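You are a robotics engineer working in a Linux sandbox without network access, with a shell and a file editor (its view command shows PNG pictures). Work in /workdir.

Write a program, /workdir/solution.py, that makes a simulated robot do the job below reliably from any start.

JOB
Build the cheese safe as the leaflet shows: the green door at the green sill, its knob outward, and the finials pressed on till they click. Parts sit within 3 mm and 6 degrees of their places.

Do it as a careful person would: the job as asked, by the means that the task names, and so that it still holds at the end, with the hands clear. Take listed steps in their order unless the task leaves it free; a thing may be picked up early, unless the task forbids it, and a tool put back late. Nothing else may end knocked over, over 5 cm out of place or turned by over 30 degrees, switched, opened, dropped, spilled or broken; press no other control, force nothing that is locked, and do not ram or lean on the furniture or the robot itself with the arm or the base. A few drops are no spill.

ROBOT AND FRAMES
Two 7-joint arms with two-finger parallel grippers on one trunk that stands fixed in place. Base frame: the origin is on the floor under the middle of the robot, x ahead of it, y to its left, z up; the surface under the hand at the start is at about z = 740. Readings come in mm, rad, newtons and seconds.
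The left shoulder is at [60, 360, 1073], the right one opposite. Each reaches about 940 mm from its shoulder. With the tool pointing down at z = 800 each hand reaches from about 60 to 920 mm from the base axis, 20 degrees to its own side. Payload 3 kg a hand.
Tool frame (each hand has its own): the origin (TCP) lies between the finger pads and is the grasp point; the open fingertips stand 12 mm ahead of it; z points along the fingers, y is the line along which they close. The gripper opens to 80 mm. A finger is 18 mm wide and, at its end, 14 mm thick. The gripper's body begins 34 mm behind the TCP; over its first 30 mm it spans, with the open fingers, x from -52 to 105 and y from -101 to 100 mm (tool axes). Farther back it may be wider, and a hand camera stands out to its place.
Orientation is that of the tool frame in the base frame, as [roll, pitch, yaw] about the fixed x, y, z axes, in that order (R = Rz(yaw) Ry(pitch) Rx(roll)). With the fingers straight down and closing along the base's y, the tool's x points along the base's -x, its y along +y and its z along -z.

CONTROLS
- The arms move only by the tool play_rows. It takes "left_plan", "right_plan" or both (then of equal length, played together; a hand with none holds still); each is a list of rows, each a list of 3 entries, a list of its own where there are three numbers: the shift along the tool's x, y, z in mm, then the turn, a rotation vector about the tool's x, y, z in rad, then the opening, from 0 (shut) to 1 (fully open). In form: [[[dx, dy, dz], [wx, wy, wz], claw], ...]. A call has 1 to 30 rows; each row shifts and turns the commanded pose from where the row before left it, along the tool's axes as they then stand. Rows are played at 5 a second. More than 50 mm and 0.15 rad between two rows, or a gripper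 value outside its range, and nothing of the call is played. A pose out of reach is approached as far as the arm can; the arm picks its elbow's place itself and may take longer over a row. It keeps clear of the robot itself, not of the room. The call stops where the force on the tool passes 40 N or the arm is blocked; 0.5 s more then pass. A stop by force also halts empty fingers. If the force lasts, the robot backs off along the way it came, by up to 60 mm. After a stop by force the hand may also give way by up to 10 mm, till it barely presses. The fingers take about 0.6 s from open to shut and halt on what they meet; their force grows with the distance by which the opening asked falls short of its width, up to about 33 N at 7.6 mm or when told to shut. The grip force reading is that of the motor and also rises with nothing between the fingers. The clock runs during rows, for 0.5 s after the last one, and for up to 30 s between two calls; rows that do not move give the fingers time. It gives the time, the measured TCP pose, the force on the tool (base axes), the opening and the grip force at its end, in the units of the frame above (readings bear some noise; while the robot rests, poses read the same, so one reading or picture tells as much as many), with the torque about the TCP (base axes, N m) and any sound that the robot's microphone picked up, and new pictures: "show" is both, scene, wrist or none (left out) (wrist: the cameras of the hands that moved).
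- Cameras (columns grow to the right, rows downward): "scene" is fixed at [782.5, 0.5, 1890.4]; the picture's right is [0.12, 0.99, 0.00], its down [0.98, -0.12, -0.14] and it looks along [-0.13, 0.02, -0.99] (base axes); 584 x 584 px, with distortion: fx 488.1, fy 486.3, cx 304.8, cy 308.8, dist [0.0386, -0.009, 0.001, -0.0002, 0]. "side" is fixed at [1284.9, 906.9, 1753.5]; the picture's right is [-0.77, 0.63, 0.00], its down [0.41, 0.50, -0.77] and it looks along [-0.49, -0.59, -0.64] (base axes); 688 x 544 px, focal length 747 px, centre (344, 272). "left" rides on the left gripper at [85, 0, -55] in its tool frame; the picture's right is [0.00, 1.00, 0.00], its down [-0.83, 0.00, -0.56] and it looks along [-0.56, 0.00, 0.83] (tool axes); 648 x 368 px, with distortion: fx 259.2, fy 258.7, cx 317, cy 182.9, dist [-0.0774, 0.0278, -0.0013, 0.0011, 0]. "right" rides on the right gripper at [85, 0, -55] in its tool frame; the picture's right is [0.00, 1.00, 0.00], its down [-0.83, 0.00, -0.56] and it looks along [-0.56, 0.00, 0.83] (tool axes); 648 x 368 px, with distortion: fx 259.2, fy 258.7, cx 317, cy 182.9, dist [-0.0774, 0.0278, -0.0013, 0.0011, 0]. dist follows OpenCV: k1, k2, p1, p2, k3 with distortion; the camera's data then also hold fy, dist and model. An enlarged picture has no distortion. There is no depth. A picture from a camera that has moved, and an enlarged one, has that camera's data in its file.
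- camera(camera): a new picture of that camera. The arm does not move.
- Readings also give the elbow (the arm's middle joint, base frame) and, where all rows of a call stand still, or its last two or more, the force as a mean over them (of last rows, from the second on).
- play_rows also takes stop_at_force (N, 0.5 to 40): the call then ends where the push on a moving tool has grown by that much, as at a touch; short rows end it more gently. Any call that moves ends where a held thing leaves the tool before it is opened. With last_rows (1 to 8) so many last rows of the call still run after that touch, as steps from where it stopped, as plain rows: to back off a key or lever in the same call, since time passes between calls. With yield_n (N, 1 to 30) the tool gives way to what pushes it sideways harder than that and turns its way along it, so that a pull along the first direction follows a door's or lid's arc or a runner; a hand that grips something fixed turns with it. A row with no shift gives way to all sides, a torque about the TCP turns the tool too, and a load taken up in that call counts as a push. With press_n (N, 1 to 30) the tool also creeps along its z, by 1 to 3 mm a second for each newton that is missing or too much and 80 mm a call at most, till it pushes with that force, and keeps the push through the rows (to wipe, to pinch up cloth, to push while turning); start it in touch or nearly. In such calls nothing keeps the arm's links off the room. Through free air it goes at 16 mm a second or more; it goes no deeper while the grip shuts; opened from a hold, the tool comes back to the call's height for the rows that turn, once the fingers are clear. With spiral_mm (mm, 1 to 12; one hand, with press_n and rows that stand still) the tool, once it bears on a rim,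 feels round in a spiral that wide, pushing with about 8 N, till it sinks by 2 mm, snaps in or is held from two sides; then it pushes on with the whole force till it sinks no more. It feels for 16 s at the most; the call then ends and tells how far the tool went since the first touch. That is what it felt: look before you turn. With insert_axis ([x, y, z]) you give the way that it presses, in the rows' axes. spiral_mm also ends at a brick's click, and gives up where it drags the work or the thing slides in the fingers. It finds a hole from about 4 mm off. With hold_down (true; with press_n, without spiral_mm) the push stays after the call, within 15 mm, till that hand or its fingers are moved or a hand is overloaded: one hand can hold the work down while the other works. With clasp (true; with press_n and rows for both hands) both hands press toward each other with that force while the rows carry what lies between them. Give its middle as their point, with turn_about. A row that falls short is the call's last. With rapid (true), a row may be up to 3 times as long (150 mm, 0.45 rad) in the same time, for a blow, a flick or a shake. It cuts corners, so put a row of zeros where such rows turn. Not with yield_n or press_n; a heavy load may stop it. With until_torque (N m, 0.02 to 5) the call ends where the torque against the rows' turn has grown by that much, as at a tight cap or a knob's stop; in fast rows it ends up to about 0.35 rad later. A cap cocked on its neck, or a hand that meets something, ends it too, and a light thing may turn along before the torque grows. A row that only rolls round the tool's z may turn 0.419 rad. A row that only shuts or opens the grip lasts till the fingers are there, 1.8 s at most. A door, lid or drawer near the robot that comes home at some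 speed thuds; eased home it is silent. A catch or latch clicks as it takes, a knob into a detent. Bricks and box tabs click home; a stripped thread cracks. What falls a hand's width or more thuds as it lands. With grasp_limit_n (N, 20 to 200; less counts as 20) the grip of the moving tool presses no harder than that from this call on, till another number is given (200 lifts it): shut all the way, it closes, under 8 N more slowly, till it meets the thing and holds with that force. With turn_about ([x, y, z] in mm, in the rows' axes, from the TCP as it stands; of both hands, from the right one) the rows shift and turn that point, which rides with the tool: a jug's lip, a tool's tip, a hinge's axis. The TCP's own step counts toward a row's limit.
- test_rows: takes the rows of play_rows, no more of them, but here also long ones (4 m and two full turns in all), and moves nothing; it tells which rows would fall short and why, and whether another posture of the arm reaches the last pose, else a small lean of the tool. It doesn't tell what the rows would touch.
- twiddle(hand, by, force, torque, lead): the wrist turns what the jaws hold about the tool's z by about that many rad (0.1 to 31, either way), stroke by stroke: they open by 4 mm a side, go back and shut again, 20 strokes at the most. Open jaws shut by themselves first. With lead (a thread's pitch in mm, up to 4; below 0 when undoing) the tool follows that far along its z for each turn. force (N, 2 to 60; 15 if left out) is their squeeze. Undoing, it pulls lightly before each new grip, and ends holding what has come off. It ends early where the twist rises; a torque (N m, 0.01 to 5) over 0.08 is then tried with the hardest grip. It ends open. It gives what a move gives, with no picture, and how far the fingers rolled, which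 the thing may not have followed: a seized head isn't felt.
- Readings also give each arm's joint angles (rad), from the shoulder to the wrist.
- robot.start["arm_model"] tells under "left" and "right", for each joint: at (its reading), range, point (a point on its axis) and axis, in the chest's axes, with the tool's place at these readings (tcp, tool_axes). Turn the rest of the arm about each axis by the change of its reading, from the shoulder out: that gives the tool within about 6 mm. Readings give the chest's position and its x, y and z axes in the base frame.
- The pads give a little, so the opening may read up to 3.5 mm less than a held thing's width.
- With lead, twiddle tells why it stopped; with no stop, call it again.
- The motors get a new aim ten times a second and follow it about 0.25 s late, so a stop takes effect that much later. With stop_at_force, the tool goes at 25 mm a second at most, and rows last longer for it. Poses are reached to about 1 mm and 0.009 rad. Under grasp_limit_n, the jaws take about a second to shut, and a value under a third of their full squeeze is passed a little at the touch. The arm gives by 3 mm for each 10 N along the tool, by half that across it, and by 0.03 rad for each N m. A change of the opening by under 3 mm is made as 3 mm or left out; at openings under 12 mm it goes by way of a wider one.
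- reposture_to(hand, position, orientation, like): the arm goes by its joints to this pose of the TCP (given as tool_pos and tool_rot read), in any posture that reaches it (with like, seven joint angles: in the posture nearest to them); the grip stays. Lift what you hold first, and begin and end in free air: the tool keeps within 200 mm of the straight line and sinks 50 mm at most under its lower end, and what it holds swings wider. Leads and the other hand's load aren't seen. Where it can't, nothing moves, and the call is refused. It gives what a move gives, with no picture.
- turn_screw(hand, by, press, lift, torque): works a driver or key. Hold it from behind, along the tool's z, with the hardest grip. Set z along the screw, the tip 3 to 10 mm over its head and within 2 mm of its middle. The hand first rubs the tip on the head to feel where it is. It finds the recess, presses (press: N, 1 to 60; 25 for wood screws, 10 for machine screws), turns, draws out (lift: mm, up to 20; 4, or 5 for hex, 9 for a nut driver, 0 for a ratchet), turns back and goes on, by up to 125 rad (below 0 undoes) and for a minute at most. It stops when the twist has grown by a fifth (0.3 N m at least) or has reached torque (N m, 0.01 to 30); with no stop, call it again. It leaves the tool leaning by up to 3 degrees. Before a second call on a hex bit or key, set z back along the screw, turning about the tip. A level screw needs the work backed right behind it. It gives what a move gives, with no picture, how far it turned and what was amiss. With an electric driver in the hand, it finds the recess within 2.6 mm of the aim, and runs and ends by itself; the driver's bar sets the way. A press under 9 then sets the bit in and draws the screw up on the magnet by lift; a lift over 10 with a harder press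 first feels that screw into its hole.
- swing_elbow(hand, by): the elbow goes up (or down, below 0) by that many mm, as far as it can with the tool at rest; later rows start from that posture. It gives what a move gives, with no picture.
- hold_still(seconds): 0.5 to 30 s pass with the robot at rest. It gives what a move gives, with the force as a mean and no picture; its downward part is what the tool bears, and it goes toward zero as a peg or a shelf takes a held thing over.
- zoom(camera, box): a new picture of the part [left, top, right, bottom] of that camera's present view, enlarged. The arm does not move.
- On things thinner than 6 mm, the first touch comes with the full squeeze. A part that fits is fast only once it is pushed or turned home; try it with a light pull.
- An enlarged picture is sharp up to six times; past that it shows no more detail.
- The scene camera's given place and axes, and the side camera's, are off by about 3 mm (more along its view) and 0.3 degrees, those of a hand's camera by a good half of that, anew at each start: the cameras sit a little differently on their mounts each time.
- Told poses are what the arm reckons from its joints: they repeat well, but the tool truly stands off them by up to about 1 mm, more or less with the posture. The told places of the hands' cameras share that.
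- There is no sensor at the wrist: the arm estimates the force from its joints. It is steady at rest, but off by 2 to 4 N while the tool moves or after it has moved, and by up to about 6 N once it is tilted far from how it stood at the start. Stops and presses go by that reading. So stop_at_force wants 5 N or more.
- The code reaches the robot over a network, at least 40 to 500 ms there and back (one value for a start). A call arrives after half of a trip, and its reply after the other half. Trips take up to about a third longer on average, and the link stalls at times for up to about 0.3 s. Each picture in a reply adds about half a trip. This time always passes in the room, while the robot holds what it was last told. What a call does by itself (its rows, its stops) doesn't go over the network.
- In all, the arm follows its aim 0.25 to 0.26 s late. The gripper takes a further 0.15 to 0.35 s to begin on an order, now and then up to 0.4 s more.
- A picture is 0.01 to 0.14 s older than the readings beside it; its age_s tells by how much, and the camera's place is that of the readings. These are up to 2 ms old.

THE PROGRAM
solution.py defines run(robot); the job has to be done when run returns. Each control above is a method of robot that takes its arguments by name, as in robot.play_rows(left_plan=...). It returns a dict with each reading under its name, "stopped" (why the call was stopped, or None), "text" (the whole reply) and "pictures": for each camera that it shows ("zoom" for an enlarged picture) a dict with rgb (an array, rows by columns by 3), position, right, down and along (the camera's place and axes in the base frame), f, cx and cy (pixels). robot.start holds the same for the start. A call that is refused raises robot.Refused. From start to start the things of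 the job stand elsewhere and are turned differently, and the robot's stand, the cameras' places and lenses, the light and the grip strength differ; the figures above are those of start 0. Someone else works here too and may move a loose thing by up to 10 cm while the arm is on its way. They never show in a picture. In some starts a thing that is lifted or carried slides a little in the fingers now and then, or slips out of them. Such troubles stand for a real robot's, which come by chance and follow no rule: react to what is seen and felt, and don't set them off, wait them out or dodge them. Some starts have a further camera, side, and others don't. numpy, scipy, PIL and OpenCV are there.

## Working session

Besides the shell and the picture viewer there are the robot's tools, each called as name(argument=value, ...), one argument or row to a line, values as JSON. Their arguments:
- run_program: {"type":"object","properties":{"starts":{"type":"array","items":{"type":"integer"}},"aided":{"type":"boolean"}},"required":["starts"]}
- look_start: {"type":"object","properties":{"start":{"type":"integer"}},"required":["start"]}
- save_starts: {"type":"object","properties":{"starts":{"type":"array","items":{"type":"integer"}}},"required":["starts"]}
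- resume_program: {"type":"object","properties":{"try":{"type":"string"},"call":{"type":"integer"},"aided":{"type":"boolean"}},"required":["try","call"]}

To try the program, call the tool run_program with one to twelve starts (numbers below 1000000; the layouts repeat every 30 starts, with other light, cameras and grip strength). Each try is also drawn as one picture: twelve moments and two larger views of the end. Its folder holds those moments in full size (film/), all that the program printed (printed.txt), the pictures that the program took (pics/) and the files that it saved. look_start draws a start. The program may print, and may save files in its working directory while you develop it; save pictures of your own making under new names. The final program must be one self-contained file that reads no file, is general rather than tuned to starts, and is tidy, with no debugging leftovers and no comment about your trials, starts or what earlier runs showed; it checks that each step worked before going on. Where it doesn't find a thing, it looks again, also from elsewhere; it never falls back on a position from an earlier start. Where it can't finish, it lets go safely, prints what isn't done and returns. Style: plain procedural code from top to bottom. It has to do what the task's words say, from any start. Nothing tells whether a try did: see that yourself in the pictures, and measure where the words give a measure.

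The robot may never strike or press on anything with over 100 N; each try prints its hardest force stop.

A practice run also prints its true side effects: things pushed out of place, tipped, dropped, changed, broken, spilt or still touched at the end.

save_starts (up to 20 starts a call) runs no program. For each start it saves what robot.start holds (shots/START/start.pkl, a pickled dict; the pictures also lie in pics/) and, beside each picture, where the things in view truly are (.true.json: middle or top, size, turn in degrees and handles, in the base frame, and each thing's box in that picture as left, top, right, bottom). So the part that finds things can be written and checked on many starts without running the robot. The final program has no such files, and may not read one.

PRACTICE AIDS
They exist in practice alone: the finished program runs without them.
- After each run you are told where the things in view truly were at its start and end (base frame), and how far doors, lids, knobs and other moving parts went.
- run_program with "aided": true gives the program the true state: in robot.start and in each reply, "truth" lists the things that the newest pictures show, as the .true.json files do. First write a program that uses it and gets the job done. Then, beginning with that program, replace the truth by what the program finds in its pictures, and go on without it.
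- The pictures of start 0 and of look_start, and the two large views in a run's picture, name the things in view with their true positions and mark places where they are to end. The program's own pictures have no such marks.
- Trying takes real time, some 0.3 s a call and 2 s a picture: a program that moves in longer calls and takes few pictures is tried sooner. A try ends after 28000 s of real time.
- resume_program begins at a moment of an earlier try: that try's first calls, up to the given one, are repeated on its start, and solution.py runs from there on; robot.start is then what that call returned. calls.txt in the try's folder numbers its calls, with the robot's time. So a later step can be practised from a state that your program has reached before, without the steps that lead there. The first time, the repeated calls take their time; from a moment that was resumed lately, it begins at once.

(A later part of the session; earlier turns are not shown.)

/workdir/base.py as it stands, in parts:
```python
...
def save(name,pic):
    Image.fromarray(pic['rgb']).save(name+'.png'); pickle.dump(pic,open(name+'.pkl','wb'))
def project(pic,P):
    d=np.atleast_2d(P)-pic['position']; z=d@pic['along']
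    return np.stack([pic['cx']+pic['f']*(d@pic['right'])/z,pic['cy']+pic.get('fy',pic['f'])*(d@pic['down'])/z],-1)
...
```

```bash
cd /workdir; cat > src/a_geometry.py <<'E'
import cv2
import numpy as np
from scipy.spatial.transform import Rotation
from scipy.stats import qmc

# ---------------------------------------------------------------- poses (4 x 4, mm)

DEG = np.pi / 180
UP = np.array([0.0, 0.0, 1.0])


def frame(rotation=None, position=(0, 0, 0)):
    pose = np.eye(4)
    if rotation is not None:
        pose[:3, :3] = rotation
    pose[:3, 3] = position
    return pose


def shift(x, y, z):
    return frame(None, (x, y, z))


def turn(axis, degrees):
    return frame(Rotation.from_euler(axis, degrees, degrees=True).as_matrix())


def raised(pose, height):
    return shift(0, 0, height) @ pose


def inverse(pose):
    return frame(pose[:3, :3].T, -pose[:3, :3].T @ pose[:3, 3])


def carry(pose, points):
    return np.asarray(points, float) @ pose[:3, :3].T + pose[:3, 3]


def unit(vectors):
    vectors = np.asarray(vectors, float)
    return vectors / (np.linalg.norm(vectors, axis=-1, keepdims=True) + 1e-12)


def rotvec(rotation):
    return Rotation.from_matrix(rotation).as_rotvec()


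def heading(pose):
    return np.arctan2(pose[1, 0], pose[0, 0]) / DEG


def lean(pose):
    return np.arccos(np.clip(pose[2, 2], -1, 1)) / DEG


def apart(a, b):
    """Distance (mm) and angle (degrees) between two poses."""
    return np.linalg.norm(a[:3, 3] - b[:3, 3]), np.linalg.norm(rotvec(a[:3, :3].T @ b[:3, :3])) / DEG


def along(axis, position, x_near=(1.0, 0.0, 0.0)):
    """The pose at position whose z is axis and whose x is nearest to x_near."""
    z = unit(axis)
    y = np.cross(z, x_near)
    y = unit(y if np.linalg.norm(y) > 1e-3 else np.cross(z, [0.3, 0.5, 0.8]))
    return frame(np.column_stack([np.cross(y, z), y, z]), position)


# ---------------------------------------------------------------- shapes
# A shape has straight edges, turned solids (axis point and a profile of radius, height), and
# boxes (pose, half sizes) that stand for it where it hides things or is in the way.

def box(xs, ys, zs):
    spans = np.array([xs, ys, zs], float)
    return shift(*spans.mean(1)), np.abs(spans[:, 1] - spans[:, 0]) / 2


def placed(pose, boxes):
    return [(pose @ centre, half) for centre, half in boxes]


def outline(points):
    points = np.array(points, float)
    return list(np.stack([points, np.roll(points, -1, 0)], 1))


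def rectangle(xs, ys):
    return [(xs[0], ys[0]), (xs[1], ys[0]), (xs[1], ys[1]), (xs[0], ys[1])]


def level(corners, z):
    return outline([(x, y, z) for x, y in corners])


def prism(corners, low, high):
    return level(corners, low) + level(corners, high) + [np.array([(x, y, low), (x, y, high)]) for x, y in corners]


def circle(x, y, z, radius):
    return level([(x + radius * np.cos(a), y + radius * np.sin(a)) for a in np.arange(20) * 18 * DEG], z)


def shape(edges=(), boxes=(), turned=(), bulk=()):
    """bulk: further boxes, around the turned solids, that are in the way but hide nothing."""
    return {"edges": np.array(edges, float).reshape(-1, 2, 3), "boxes": list(boxes),
            "turned": [(np.array(at, float), np.array(profile, float)) for at, profile in turned],
            "bulk": list(boxes) + list(bulk)}


PITCH = 80.0          # from the middle of the safe to a post, along each axis
FLOOR_THICK = 24.0
BOARD_THICK = 12.0
TENON = 12.0
POST_HIGH = 140.0     # from shoulder to shoulder
PIN_TOP = 168.0
PANEL_HIGH = 138.0
ROOF_THICK = 10.0
FINIAL_HIGH = 33.0
CORNERS = [(-PITCH, -PITCH), (PITCH, -PITCH), (PITCH, PITCH), (-PITCH, PITCH)]

# Floor: origin in the middle of its top, x toward the sill.
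FLOOR = shape(
    prism(rectangle((-105, 105), (-105, 105)), -FLOOR_THICK, 0) + level(rectangle((-58, 58), (-58, 58)), 0)
    + level(rectangle((89, 105), (-50, 50)), 0.2)
    + [e for x, y in CORNERS for e in level(rectangle((x - 7.25, x + 7.25), (y - 7.25, y + 7.25)), 0)],
    [box((-105, 105), (-105, 105), (-FLOOR_THICK, 0))])

# Post: origin in the middle of its lower shoulder, grooves toward +x and +y.
POST = shape(
    prism([(-12, -12), (12, -12), (12, -3.8), (6, -3.8), (6, 3.8), (12, 3.8), (12, 12), (3.8, 12), (3.8, 6),
           (-3.8, 6), (-3.8, 12), (-12, 12)], 0, POST_HIGH) + prism(rectangle((-7, 7), (-7, 7)), 1 - TENON, 0),
    [box((-12, 6), (-12, 6), (0, POST_HIGH)), box((-12, 12), (-12, -3.8), (0, POST_HIGH)),
     box((-12, -3.8), (-12, 12), (0, POST_HIGH)), box((3.8, 12), (3.8, 12), (0, POST_HIGH)),
     box((-7, 7), (-7, 7), (-TENON, 0))],
    [((0, 0, 0), [(5, POST_HIGH), (5, PIN_TOP - 3), (3, PIN_TOP)])],
    [box((-5, 5), (-5, 5), (POST_HIGH, PIN_TOP))])

# Panel and door: origin in the middle of the lower edge, x across it (toward the door's knob).
PANEL_EDGES = (prism(rectangle((-3, 3), (-73, 73)), 4, PANEL_HIGH - 4) + prism(rectangle((-3, 3), (-57, 57)), 16, 122)
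               + level(rectangle((-2, 2), (-71, 71)), 0) + level(rectangle((-2, 2), (-71, 71)), PANEL_HIGH))
PANEL_RAILS = [box((-3, 3), (-73, -57), (4, 134)), box((-3, 3), (57, 73), (4, 134)),
               box((-3, 3), (-73, 73), (4, 16)), box((-3, 3), (-73, 73), (122, 134))]
PANEL_SLAB = box((-3, 3), (-73, 73), (0, PANEL_HIGH))
PANEL = shape(PANEL_EDGES, PANEL_RAILS, (), [PANEL_SLAB])
DOOR_KNOB = np.array([11.0, 0.0, 129.0])
DOOR = shape(PANEL_EDGES, PANEL_RAILS + [box((3, 14), (-6, 6), (123, 135))], (), [PANEL_SLAB])

# Roof: origin in the middle of its underside.
ROOF = shape(
    prism(rectangle((-105, 105), (-105, 105)), 0, ROOF_THICK) + [e for x, y in CORNERS for e in circle(x, y, ROOF_THICK, 6)],
    [box((-105, 105), (-105, 105), (0, ROOF_THICK))],
    [((0, 0, 0), [(20, 10), (20, 14), (13, 15), (13, 44), (17, 47), (14.5, 54), (12, 55)])],
    [box((-17, 17), (-17, 17), (10, 55))])

# Finial: origin in the middle of its foot, z toward its head.
FINIAL_PROFILE = [(11, 0), (12, 1.5), (12, 19), (8.5, 22), (11, 27), (7.5, 32.3)]
FINIAL = shape(circle(0, 0, 0, 5.4), (), [((0, 0, 0), FINIAL_PROFILE)], [box((-11, 11), (-11, 11), (0, FINIAL_HIGH))])
FINIAL_MIDDLE = np.array([0.0, 0.0, 15.0])

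# Rack: origin on the table under its middle, x along the rows of slots, y toward the posts' row.
RACK_SLOTS = (-105, -35, 35, 105)
RACK = shape(
    prism(rectangle((-140, 140), (-135, 135)), 0, BOARD_THICK) + prism(rectangle((-125, 125), (80, 120)), BOARD_THICK, 26)
    + prism(rectangle((-125, 125), (-125, 45)), BOARD_THICK, 28),
    [box((-140, 140), (-135, 135), (0, BOARD_THICK)), box((-125, 125), (80, 120), (0, 26)),
     box((-125, 125), (-125, 45), (0, 28))])

# Roof board: origin on the table under its middle, x toward the finials' end.
BOARD = shape(prism(rectangle((-150, 150), (-125, 125)), 0, BOARD_THICK), [box((-150, 150), (-125, 125), (0, BOARD_THICK))])

SHAPES = {"floor": FLOOR, "post": POST, "panel": PANEL, "door": DOOR, "roof": ROOF, "finial": FINIAL,
          "rack": RACK, "board": BOARD}
E
cat > src/b_vision.py <<'E'


# ---------------------------------------------------------------- pictures

def as_view(picture, correction=(0, 0, 0)):
    """A picture with its camera's pose; correction moves the camera along its own axes."""
    axes = np.column_stack([picture["right"], picture["down"], picture["along"]])
    rgb = np.asarray(picture["rgb"])
    return {"pose": frame(Rotation.from_matrix(axes).as_matrix(), picture["position"]) @ shift(*correction),
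            "f": np.array([picture["f"], picture.get("fy", picture["f"])]), "c": np.array([picture["cx"], picture["cy"]]),
            "dist": picture.get("dist"), "size": np.array(rgb.shape[1::-1]),
            "rgb": cv2.GaussianBlur(rgb.astype(np.float32), (0, 0), 0.6)}


def project(view, points):
    """Pixels of points in the base frame; those behind the camera land far outside."""
    local = (np.asarray(points, float) - view["pose"][:3, 3]) @ view["pose"][:3, :3]
    depth = np.maximum(local[..., 2], 1.0)
    x, y = local[..., 0] / depth, local[..., 1] / depth
    if view["dist"] is not None:
        k1, k2, p1, p2, k3 = view["dist"]
        r2 = np.minimum(x * x + y * y, 3.0)
        gain = 1 + r2 * (k1 + r2 * (k2 + r2 * k3))
        x, y = x * gain + 2 * p1 * x * y + p2 * (r2 + 2 * x * x), y * gain + p1 * (r2 + 2 * y * y) + 2 * p2 * x * y
    pixels = np.stack([x, y], -1) * view["f"] + view["c"]
    return np.where(local[..., 2:] > 1.0, np.clip(pixels, -1e4, 1e4), -1e4)


def sight_line(view, pixel):
    flat = (np.asarray(pixel, float) - view["c"]) / view["f"]
    if view["dist"] is not None:
        flat = cv2.undistortPoints(flat.reshape(1, 1, 2), np.eye(3), np.array(view["dist"], float)).ravel()
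    return unit(view["pose"][:3, :3] @ [flat[0], flat[1], 1.0])


def inside(view, pixels, border=2):
    return np.all((pixels > border) & (pixels < view["size"] - border), -1)


def sample(image, pixels):
    """Image values at an (n, m, 2) array of pixel places."""
    grid = (pixels - 0.5).astype(np.float32)
    return cv2.remap(image, grid[..., 0], grid[..., 1], cv2.INTER_LINEAR, borderMode=cv2.BORDER_REPLICATE)


def greenness(rgb):
    return (rgb[..., 1] - np.maximum(rgb[..., 0], rgb[..., 2])) / (rgb[..., 1] + 12)


def hidden(eye, points, boxes):
    """Which points lie behind or inside one of the boxes, seen from eye."""
    if not len(boxes) or not len(points):
        return np.zeros(len(points), bool)
    poses, halves = np.array([b[0] for b in boxes]), np.array([b[1] for b in boxes]) - 0.15
    start = np.einsum("bji,bj->bi", poses[:, :3, :3], eye - poses[:, :3, 3])[:, None]
    way = (points - eye) @ poses[:, :3, :3]
    way[np.abs(way) < 1e-9] = 1e-9
    a, b = (-halves[:, None] - start) / way, (halves[:, None] - start) / way
    enter, leave = np.minimum(a, b).max(-1), np.maximum(a, b).min(-1)
    return ((enter < leave) & (enter < 1) & (leave > 0)).any(0)


def behind_turned(eye, points, at, profile):
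    """Which points are hidden by a turned solid; all in the solid's own frame."""
    steps = np.concatenate([np.arange(0.5, 6, 0.75), np.arange(6, 60, 2.0)])
    way = points[:, None] + unit(eye - points)[:, None] * steps[:, None] - at
    radius = np.interp(way[..., 2], profile[:, 1], profile[:, 0], left=0, right=0)
    return (np.hypot(way[..., 0], way[..., 1]) < radius - 0.12).any(1)


def turned_edges(eye, at, profile):
    """The rims of a turned solid and the lines where it turns away from the eye."""
    edges = [e for radius, z in profile for e in circle(at[0], at[1], at[2] + z, radius)]
    eye = eye - at
    for (r0, z0), (r1, z1) in zip(profile, profile[1:]):
        cosine = (r0 + (r1 - r0) * (eye[2] - z0) / (z1 - z0)) / max(np.hypot(eye[0], eye[1]), 1e-6)
        if abs(cosine) < 1:
            for side in (-1, 1):
                a = np.arctan2(eye[1], eye[0]) + side * np.arccos(cosine)
                edges.append(at + np.array([[r * np.cos(a), r * np.sin(a), z] for r, z in ((r0, z0), (r1, z1))]))
    return edges


def edge_points(view, model, pose, others=(), most=450):
    """Points on the model's edges that this view can see, and the edges' directions there."""
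    eye = view["pose"][:3, 3]
    own_eye = carry(inverse(pose), eye)
    edges = list(model["edges"]) + [e for at, profile in model["turned"] for e in turned_edges(own_eye, at, profile)]
    edges = np.array(edges)
    ends = carry(pose, edges)
    depth = np.maximum((ends - eye) @ view["pose"][:3, 2], 20.0)
    across = np.linalg.norm(np.cross(ends[:, 1] - ends[:, 0], unit(ends.mean(1) - eye)), axis=1)
    length = across * view["f"][0] / depth.mean(1)
    count = np.clip(np.ceil(length / 5), 1, 150).astype(int)
    which = np.repeat(np.arange(len(edges)), count)
    part = np.concatenate([(np.arange(n) + 0.5) / n for n in count])[:, None]
    own = edges[which, 0] * (1 - part) + edges[which, 1] * part
    points = carry(pose, own)
    keep = np.flatnonzero(inside(view, project(view, points), 4) & (length[which] > 0.8))
    keep = keep[~hidden(eye, points[keep], placed(pose, model["boxes"]) + list(others))]
    for at, profile in model["turned"]:
        keep = keep[~behind_turned(own_eye, own[keep], at, profile)]
    if len(keep) > most:
        keep = keep[np.linspace(0, len(keep) - 1, most).astype(int)]
    return points[keep], unit(ends[which[keep], 1] - ends[which[keep], 0])


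def edges_near(view, pixels, normals, reach, most=8):
    """Across each point: how far off the strongest edges of the picture lie (px), and how marked they are (0 to 1)."""
    offsets = np.arange(-reach - 2, reach + 2.1, 0.5 if reach < 16 else 1.0)
    step = offsets[1] - offsets[0]
    line = pixels[:, None] + normals[:, None] * offsets[:, None]
    tangents = normals[:, None, ::-1] * [-1, 1]
    colours = np.mean([sample(view["rgb"], line + tangents * k) for k in (-3, -1.5, 0, 1.5, 3)], 0)
    span = int(round(1 / step))
    slope = np.zeros(colours.shape[:2])
    slope[:, span:-span] = (np.linalg.norm(colours[:, 2 * span:] - colours[:, :-2 * span], axis=-1)
                            / (np.linalg.norm(colours[:, span:-span], axis=-1) + 50))
    left, mid, right = slope[:, :-2], slope[:, 1:-1], slope[:, 2:]
    peaks = np.where((mid > left) & (mid >= right) & (left > 0) & (right > 0) & inside(view, line[:, 1:-1], 1), mid, 0)
    best = np.argsort(-peaks, 1)[:, :most]
    left, mid, right, height = (np.take_along_axis(a, best, 1) for a in (left, mid, right, peaks))
    where = offsets[1:-1][best] + step * np.clip(0.5 * (left - right) / (left - 2 * mid + right - 1e-9), -0.5, 0.5)
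    return where, height ** 2 / (height ** 2 + 0.04 ** 2)


def nudged(pose, axes, change):
    """The pose shifted by change[:3] and turned by change[3:] (rad), along and about the given axes."""
    return axes @ frame(Rotation.from_rotvec(change[3:]).as_matrix(), change[:3]) @ inverse(axes) @ pose


def edge_evidence(views, model, pose, axes, spread, others):
    """For each visible edge point: its motion across the edge per unit of spread, the picture's edges
    near it, and their strength. Distances count in units of what a good fit may miss by."""
    moves, found, strengths = [], [], []
    for view in views:
        points, ways = edge_points(view, model, pose, others)
        if not len(points):
            continue
        pixels = project(view, points)
        normals = unit(project(view, points + 0.1 * ways) - pixels)[:, ::-1] * [-1, 1]
        motions = [np.tile(a, (len(points), 1)) for a in axes[:3, :3].T]
        motions += [np.cross(a, points - axes[:3, 3]) for a in axes[:3, :3].T]
        move = np.column_stack([((project(view, points + 1e-3 * m) - pixels) * normals).sum(1) * 1e3 for m in motions]) * spread
        depth = (points - view["pose"][:3, 3]) @ view["pose"][:3, 2]
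        slack = np.hypot(0.45, 0.13 * view["f"][0] / depth)[:, None]
        reach = np.clip(np.percentile(np.linalg.norm(move, axis=1), 90) * 1.2 + 3 * slack.mean(), 3, 160)
        where, strength = edges_near(view, pixels, normals, int(reach))
        moves.append(move / slack)
        found.append(where / slack)
        strengths.append(strength)
    if not moves:
        return np.zeros((0, 6)), np.zeros((0, 8)), np.zeros((0, 8))
    return np.vstack(moves), np.vstack(found), np.vstack(strengths)


def settle(moves, found, strengths, guesses, widths, middle):
    """Lets each guess slide to the nearest agreement of model and picture; gives the guesses and their support."""
    weight = 40.0 / len(moves)
    for width in widths:
        miss = found[None] - (guesses @ moves.T)[..., None]
        pull = strengths * np.exp(-0.5 * (miss / width) ** 2)
        nearest = pull.argmax(-1)[..., None]
        miss, pull = np.take_along_axis(miss, nearest, -1)[..., 0], np.take_along_axis(pull, nearest, -1)[..., 0]
        stiff = np.einsum("gn,ni,nj->gij", pull * weight / width ** 2, moves, moves) + 2 * np.eye(6)
        force = (pull * weight / width ** 2 * miss) @ moves + 2 * (middle - guesses)
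        guesses = guesses + np.linalg.solve(stiff, force[..., None])[..., 0]
    return guesses, pull.mean(1)


def fit(views, model, pose, spread, axes=None, others=()):
    """The pose near the given one at which the model's edges lie on the pictures' edges, and the share that does.
    spread: how far it may be off along (mm) and about (degrees) the axes; others: boxes that may hide it."""
    axes = pose if axes is None else axes
    spread = np.array(spread, float) * [1, 1, 1, DEG, DEG, DEG] + 1e-6
    moves, found, strengths = edge_evidence(views, model, pose, axes, spread, others)
    if len(moves) < 12:
        return pose, 0.0
    trials = np.vstack([np.zeros(6), qmc.Sobol(6, seed=1).random_base2(12) * 2 - 1])
    sizes = np.sqrt((moves ** 2).mean(0))
    width = 1.5
    while np.prod(np.maximum(sizes / width, 1)) > len(trials) / 4:
        width *= 1.15
    few = np.linspace(0, len(moves) - 1, min(len(moves), 250)).astype(int)
    grid = np.arange(-200, 201) * width / 4
    table = (strengths[few, :, None] * np.exp(-0.5 * ((found[few, :, None] - grid) / width) ** 2)).max(1)
    cells = np.clip(np.rint(trials @ moves[few].T * 4 / width).astype(int) + 200, 0, 400)
    best = np.argsort(-table[np.arange(len(few)), cells].mean(1))[:40]
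    widths = np.concatenate([np.geomspace(width, 1.2, 8), [1.2, 1.2]])
    guesses, support = settle(moves[few], found[few], strengths[few], np.vstack([trials[best], trials[:1]]), widths, 0)
    change = guesses[np.argmax(support - 0.01 * (guesses ** 2).sum(1))]
    for widths in ((2.5, 2, 1.5, 1.2), (1.5, 1.2, 1.2)):
        now = nudged(pose, axes, change * spread)
        moves, found, strengths = edge_evidence(views, model, now, nudged(axes, axes, change * spread), spread * 0.1, others)
        if len(moves) < 12:
            return now, 0.0
        step, support = settle(moves * 10, found, strengths, np.zeros((1, 6)), widths, -change)
        change = change + step[0]
    return nudged(pose, axes, change * spread), float(support[0])
E
cat > lib.py <<'E'
import glob,pickle,json,time
for _f in sorted(glob.glob('/workdir/src/*.py')): exec(compile(open(_f).read(),_f,'exec'))
from PIL import Image
def L(f): return pickle.load(open(f,'rb'))
def draw(view,items,scale=1,others=()):
    im=cv2.resize(np.clip(view['rgb'],0,255).astype(np.uint8),None,fx=scale,fy=scale,interpolation=cv2.INTER_CUBIC)
    for (m,T),col in zip(items,[(0,255,255),(255,0,255),(255,255,255),(0,0,255)]*9):
        P,_=edge_points(view,m,T,others,1500)
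        for u in project(view,P): cv2.circle(im,tuple(np.rint((u*scale-.5)*8).astype(int)),6,col,-1,cv2.LINE_AA,3)
    return im
def tile(ims,out,cols):
    w=max(i.shape[1] for i in ims);h=max(i.shape[0] for i in ims)
    W=Image.new('RGB',(cols*w,(len(ims)+cols-1)//cols*h))
    for k,i in enumerate(ims): W.paste(Image.fromarray(i),(k%cols*w,k//cols*h))
    W.save(out)
def show(T): return f"{np.round(T[:3,3],2).tolist()} yaw {heading(T):.2f} lean {lean(T):.2f}"
E
cat > t1.py <<'E'
from lib import *
d='runs/004_start0/'; ims=[]
def t(name,model,T,spread,**k):
    v=as_view(L(name+'.pkl')); t0=time.time(); P,s=fit([v],model,T,spread,**k); print(name,show(P),round(s,2),round(time.time()-t0,2)); ims.append(draw(v,[(model,P)])[:372]); return P
F=shift(615,45,764)@turn('z',8)
for n in ('l1','l1z','r2','floor_top'): t(d+n,FLOOR,F,(8,8,3,0,0,4))
for yaw in (0,90,180,270): t(d+'r1z',POST,shift(727,-143,766)@turn('z',yaw),(5,5,3,0,0,3))
t(d+'r1',POST,shift(727,-143,766)@turn('z',90),(5,5,3,0,0,3))
t(d+'r1',DOOR,shift(727,-283,752),(6,6,3,0,2,3))
t(d+'r2z',RACK,shift(620,-245,740),(6,6,3,0,0,3))
t(d+'l2',ROOF,shift(593,314,762)@turn('z',-3),(6,6,3,0,0,3))
t(d+'l2z',FINIAL,shift(740,277,752),(5,5,3,3,3,0))
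t(d+'l2',BOARD,shift(623,312,740)@turn('z',-3),(6,6,3,0,0,3))
t('runs/008_start6/knob',ROOF,shift(589,347,762)@turn('z',3),(8,8,3,0,0,3))
t('runs/008_start6/f1z',FINIAL,shift(752,286,764)@turn('z',42)@turn('y',90)@shift(0,0,-16.5),(5,5,5,8,8,0))
tile(ims[:1]+ims[2:3]+ims[4:6]+ims[9:],'pics/a.png',3)
E
python3 t1.py
```

```text
runs/004_start0/l1 [612.06, 50.5, 762.01] yaw 5.84 lean 0.00 0.64 0.08
runs/004_start0/l1z [612.14, 51.72, 762.0] yaw 5.05 lean 0.00 0.63 0.05
runs/004_start0/r2 [613.25, 48.14, 765.44] yaw 5.82 lean 0.00 0.64 0.02
runs/004_start0/floor_top [611.55, 48.04, 765.41] yaw 6.12 lean 0.00 0.65 0.05
runs/004_start0/r1z [723.34, -143.64, 766.09] yaw 0.03 lean 0.00 0.64 0.04
runs/004_start0/r1z [723.41, -143.6, 765.92] yaw 89.68 lean 0.00 0.59 0.05
runs/004_start0/r1z [723.57, -143.52, 765.65] yaw 178.96 lean 0.00 0.53 0.05
runs/004_start0/r1z [723.32, -143.66, 766.11] yaw -89.97 lean 0.00 0.56 0.04
runs/004_start0/r1 [723.97, -143.63, 765.69] yaw 88.74 lean 0.00 0.59 0.03
runs/004_start0/r1 [726.04, -284.58, 751.52] yaw -0.36 lean 1.13 0.53 0.04
runs/004_start0/r2z [621.6, -246.8, 738.94] yaw -0.13 lean 0.00 0.42 0.05
runs/004_start0/l2 [593.05, 315.06, 761.35] yaw -2.77 lean 0.00 0.74 0.03
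runs/004_start0/l2z [739.78, 278.09, 749.44] yaw 0.01 lean 2.28 0.58 0.05
runs/004_start0/l2 [622.78, 313.39, 736.31] yaw -2.67 lean 0.00 0.91 0.03
runs/008_start6/knob [593.61, 347.08, 763.0] yaw 3.34 lean 0.00 0.54 0.06
runs/008_start6/f1z [740.27, 275.71, 762.14] yaw -138.32 lean 90.39 0.6 0.06
```

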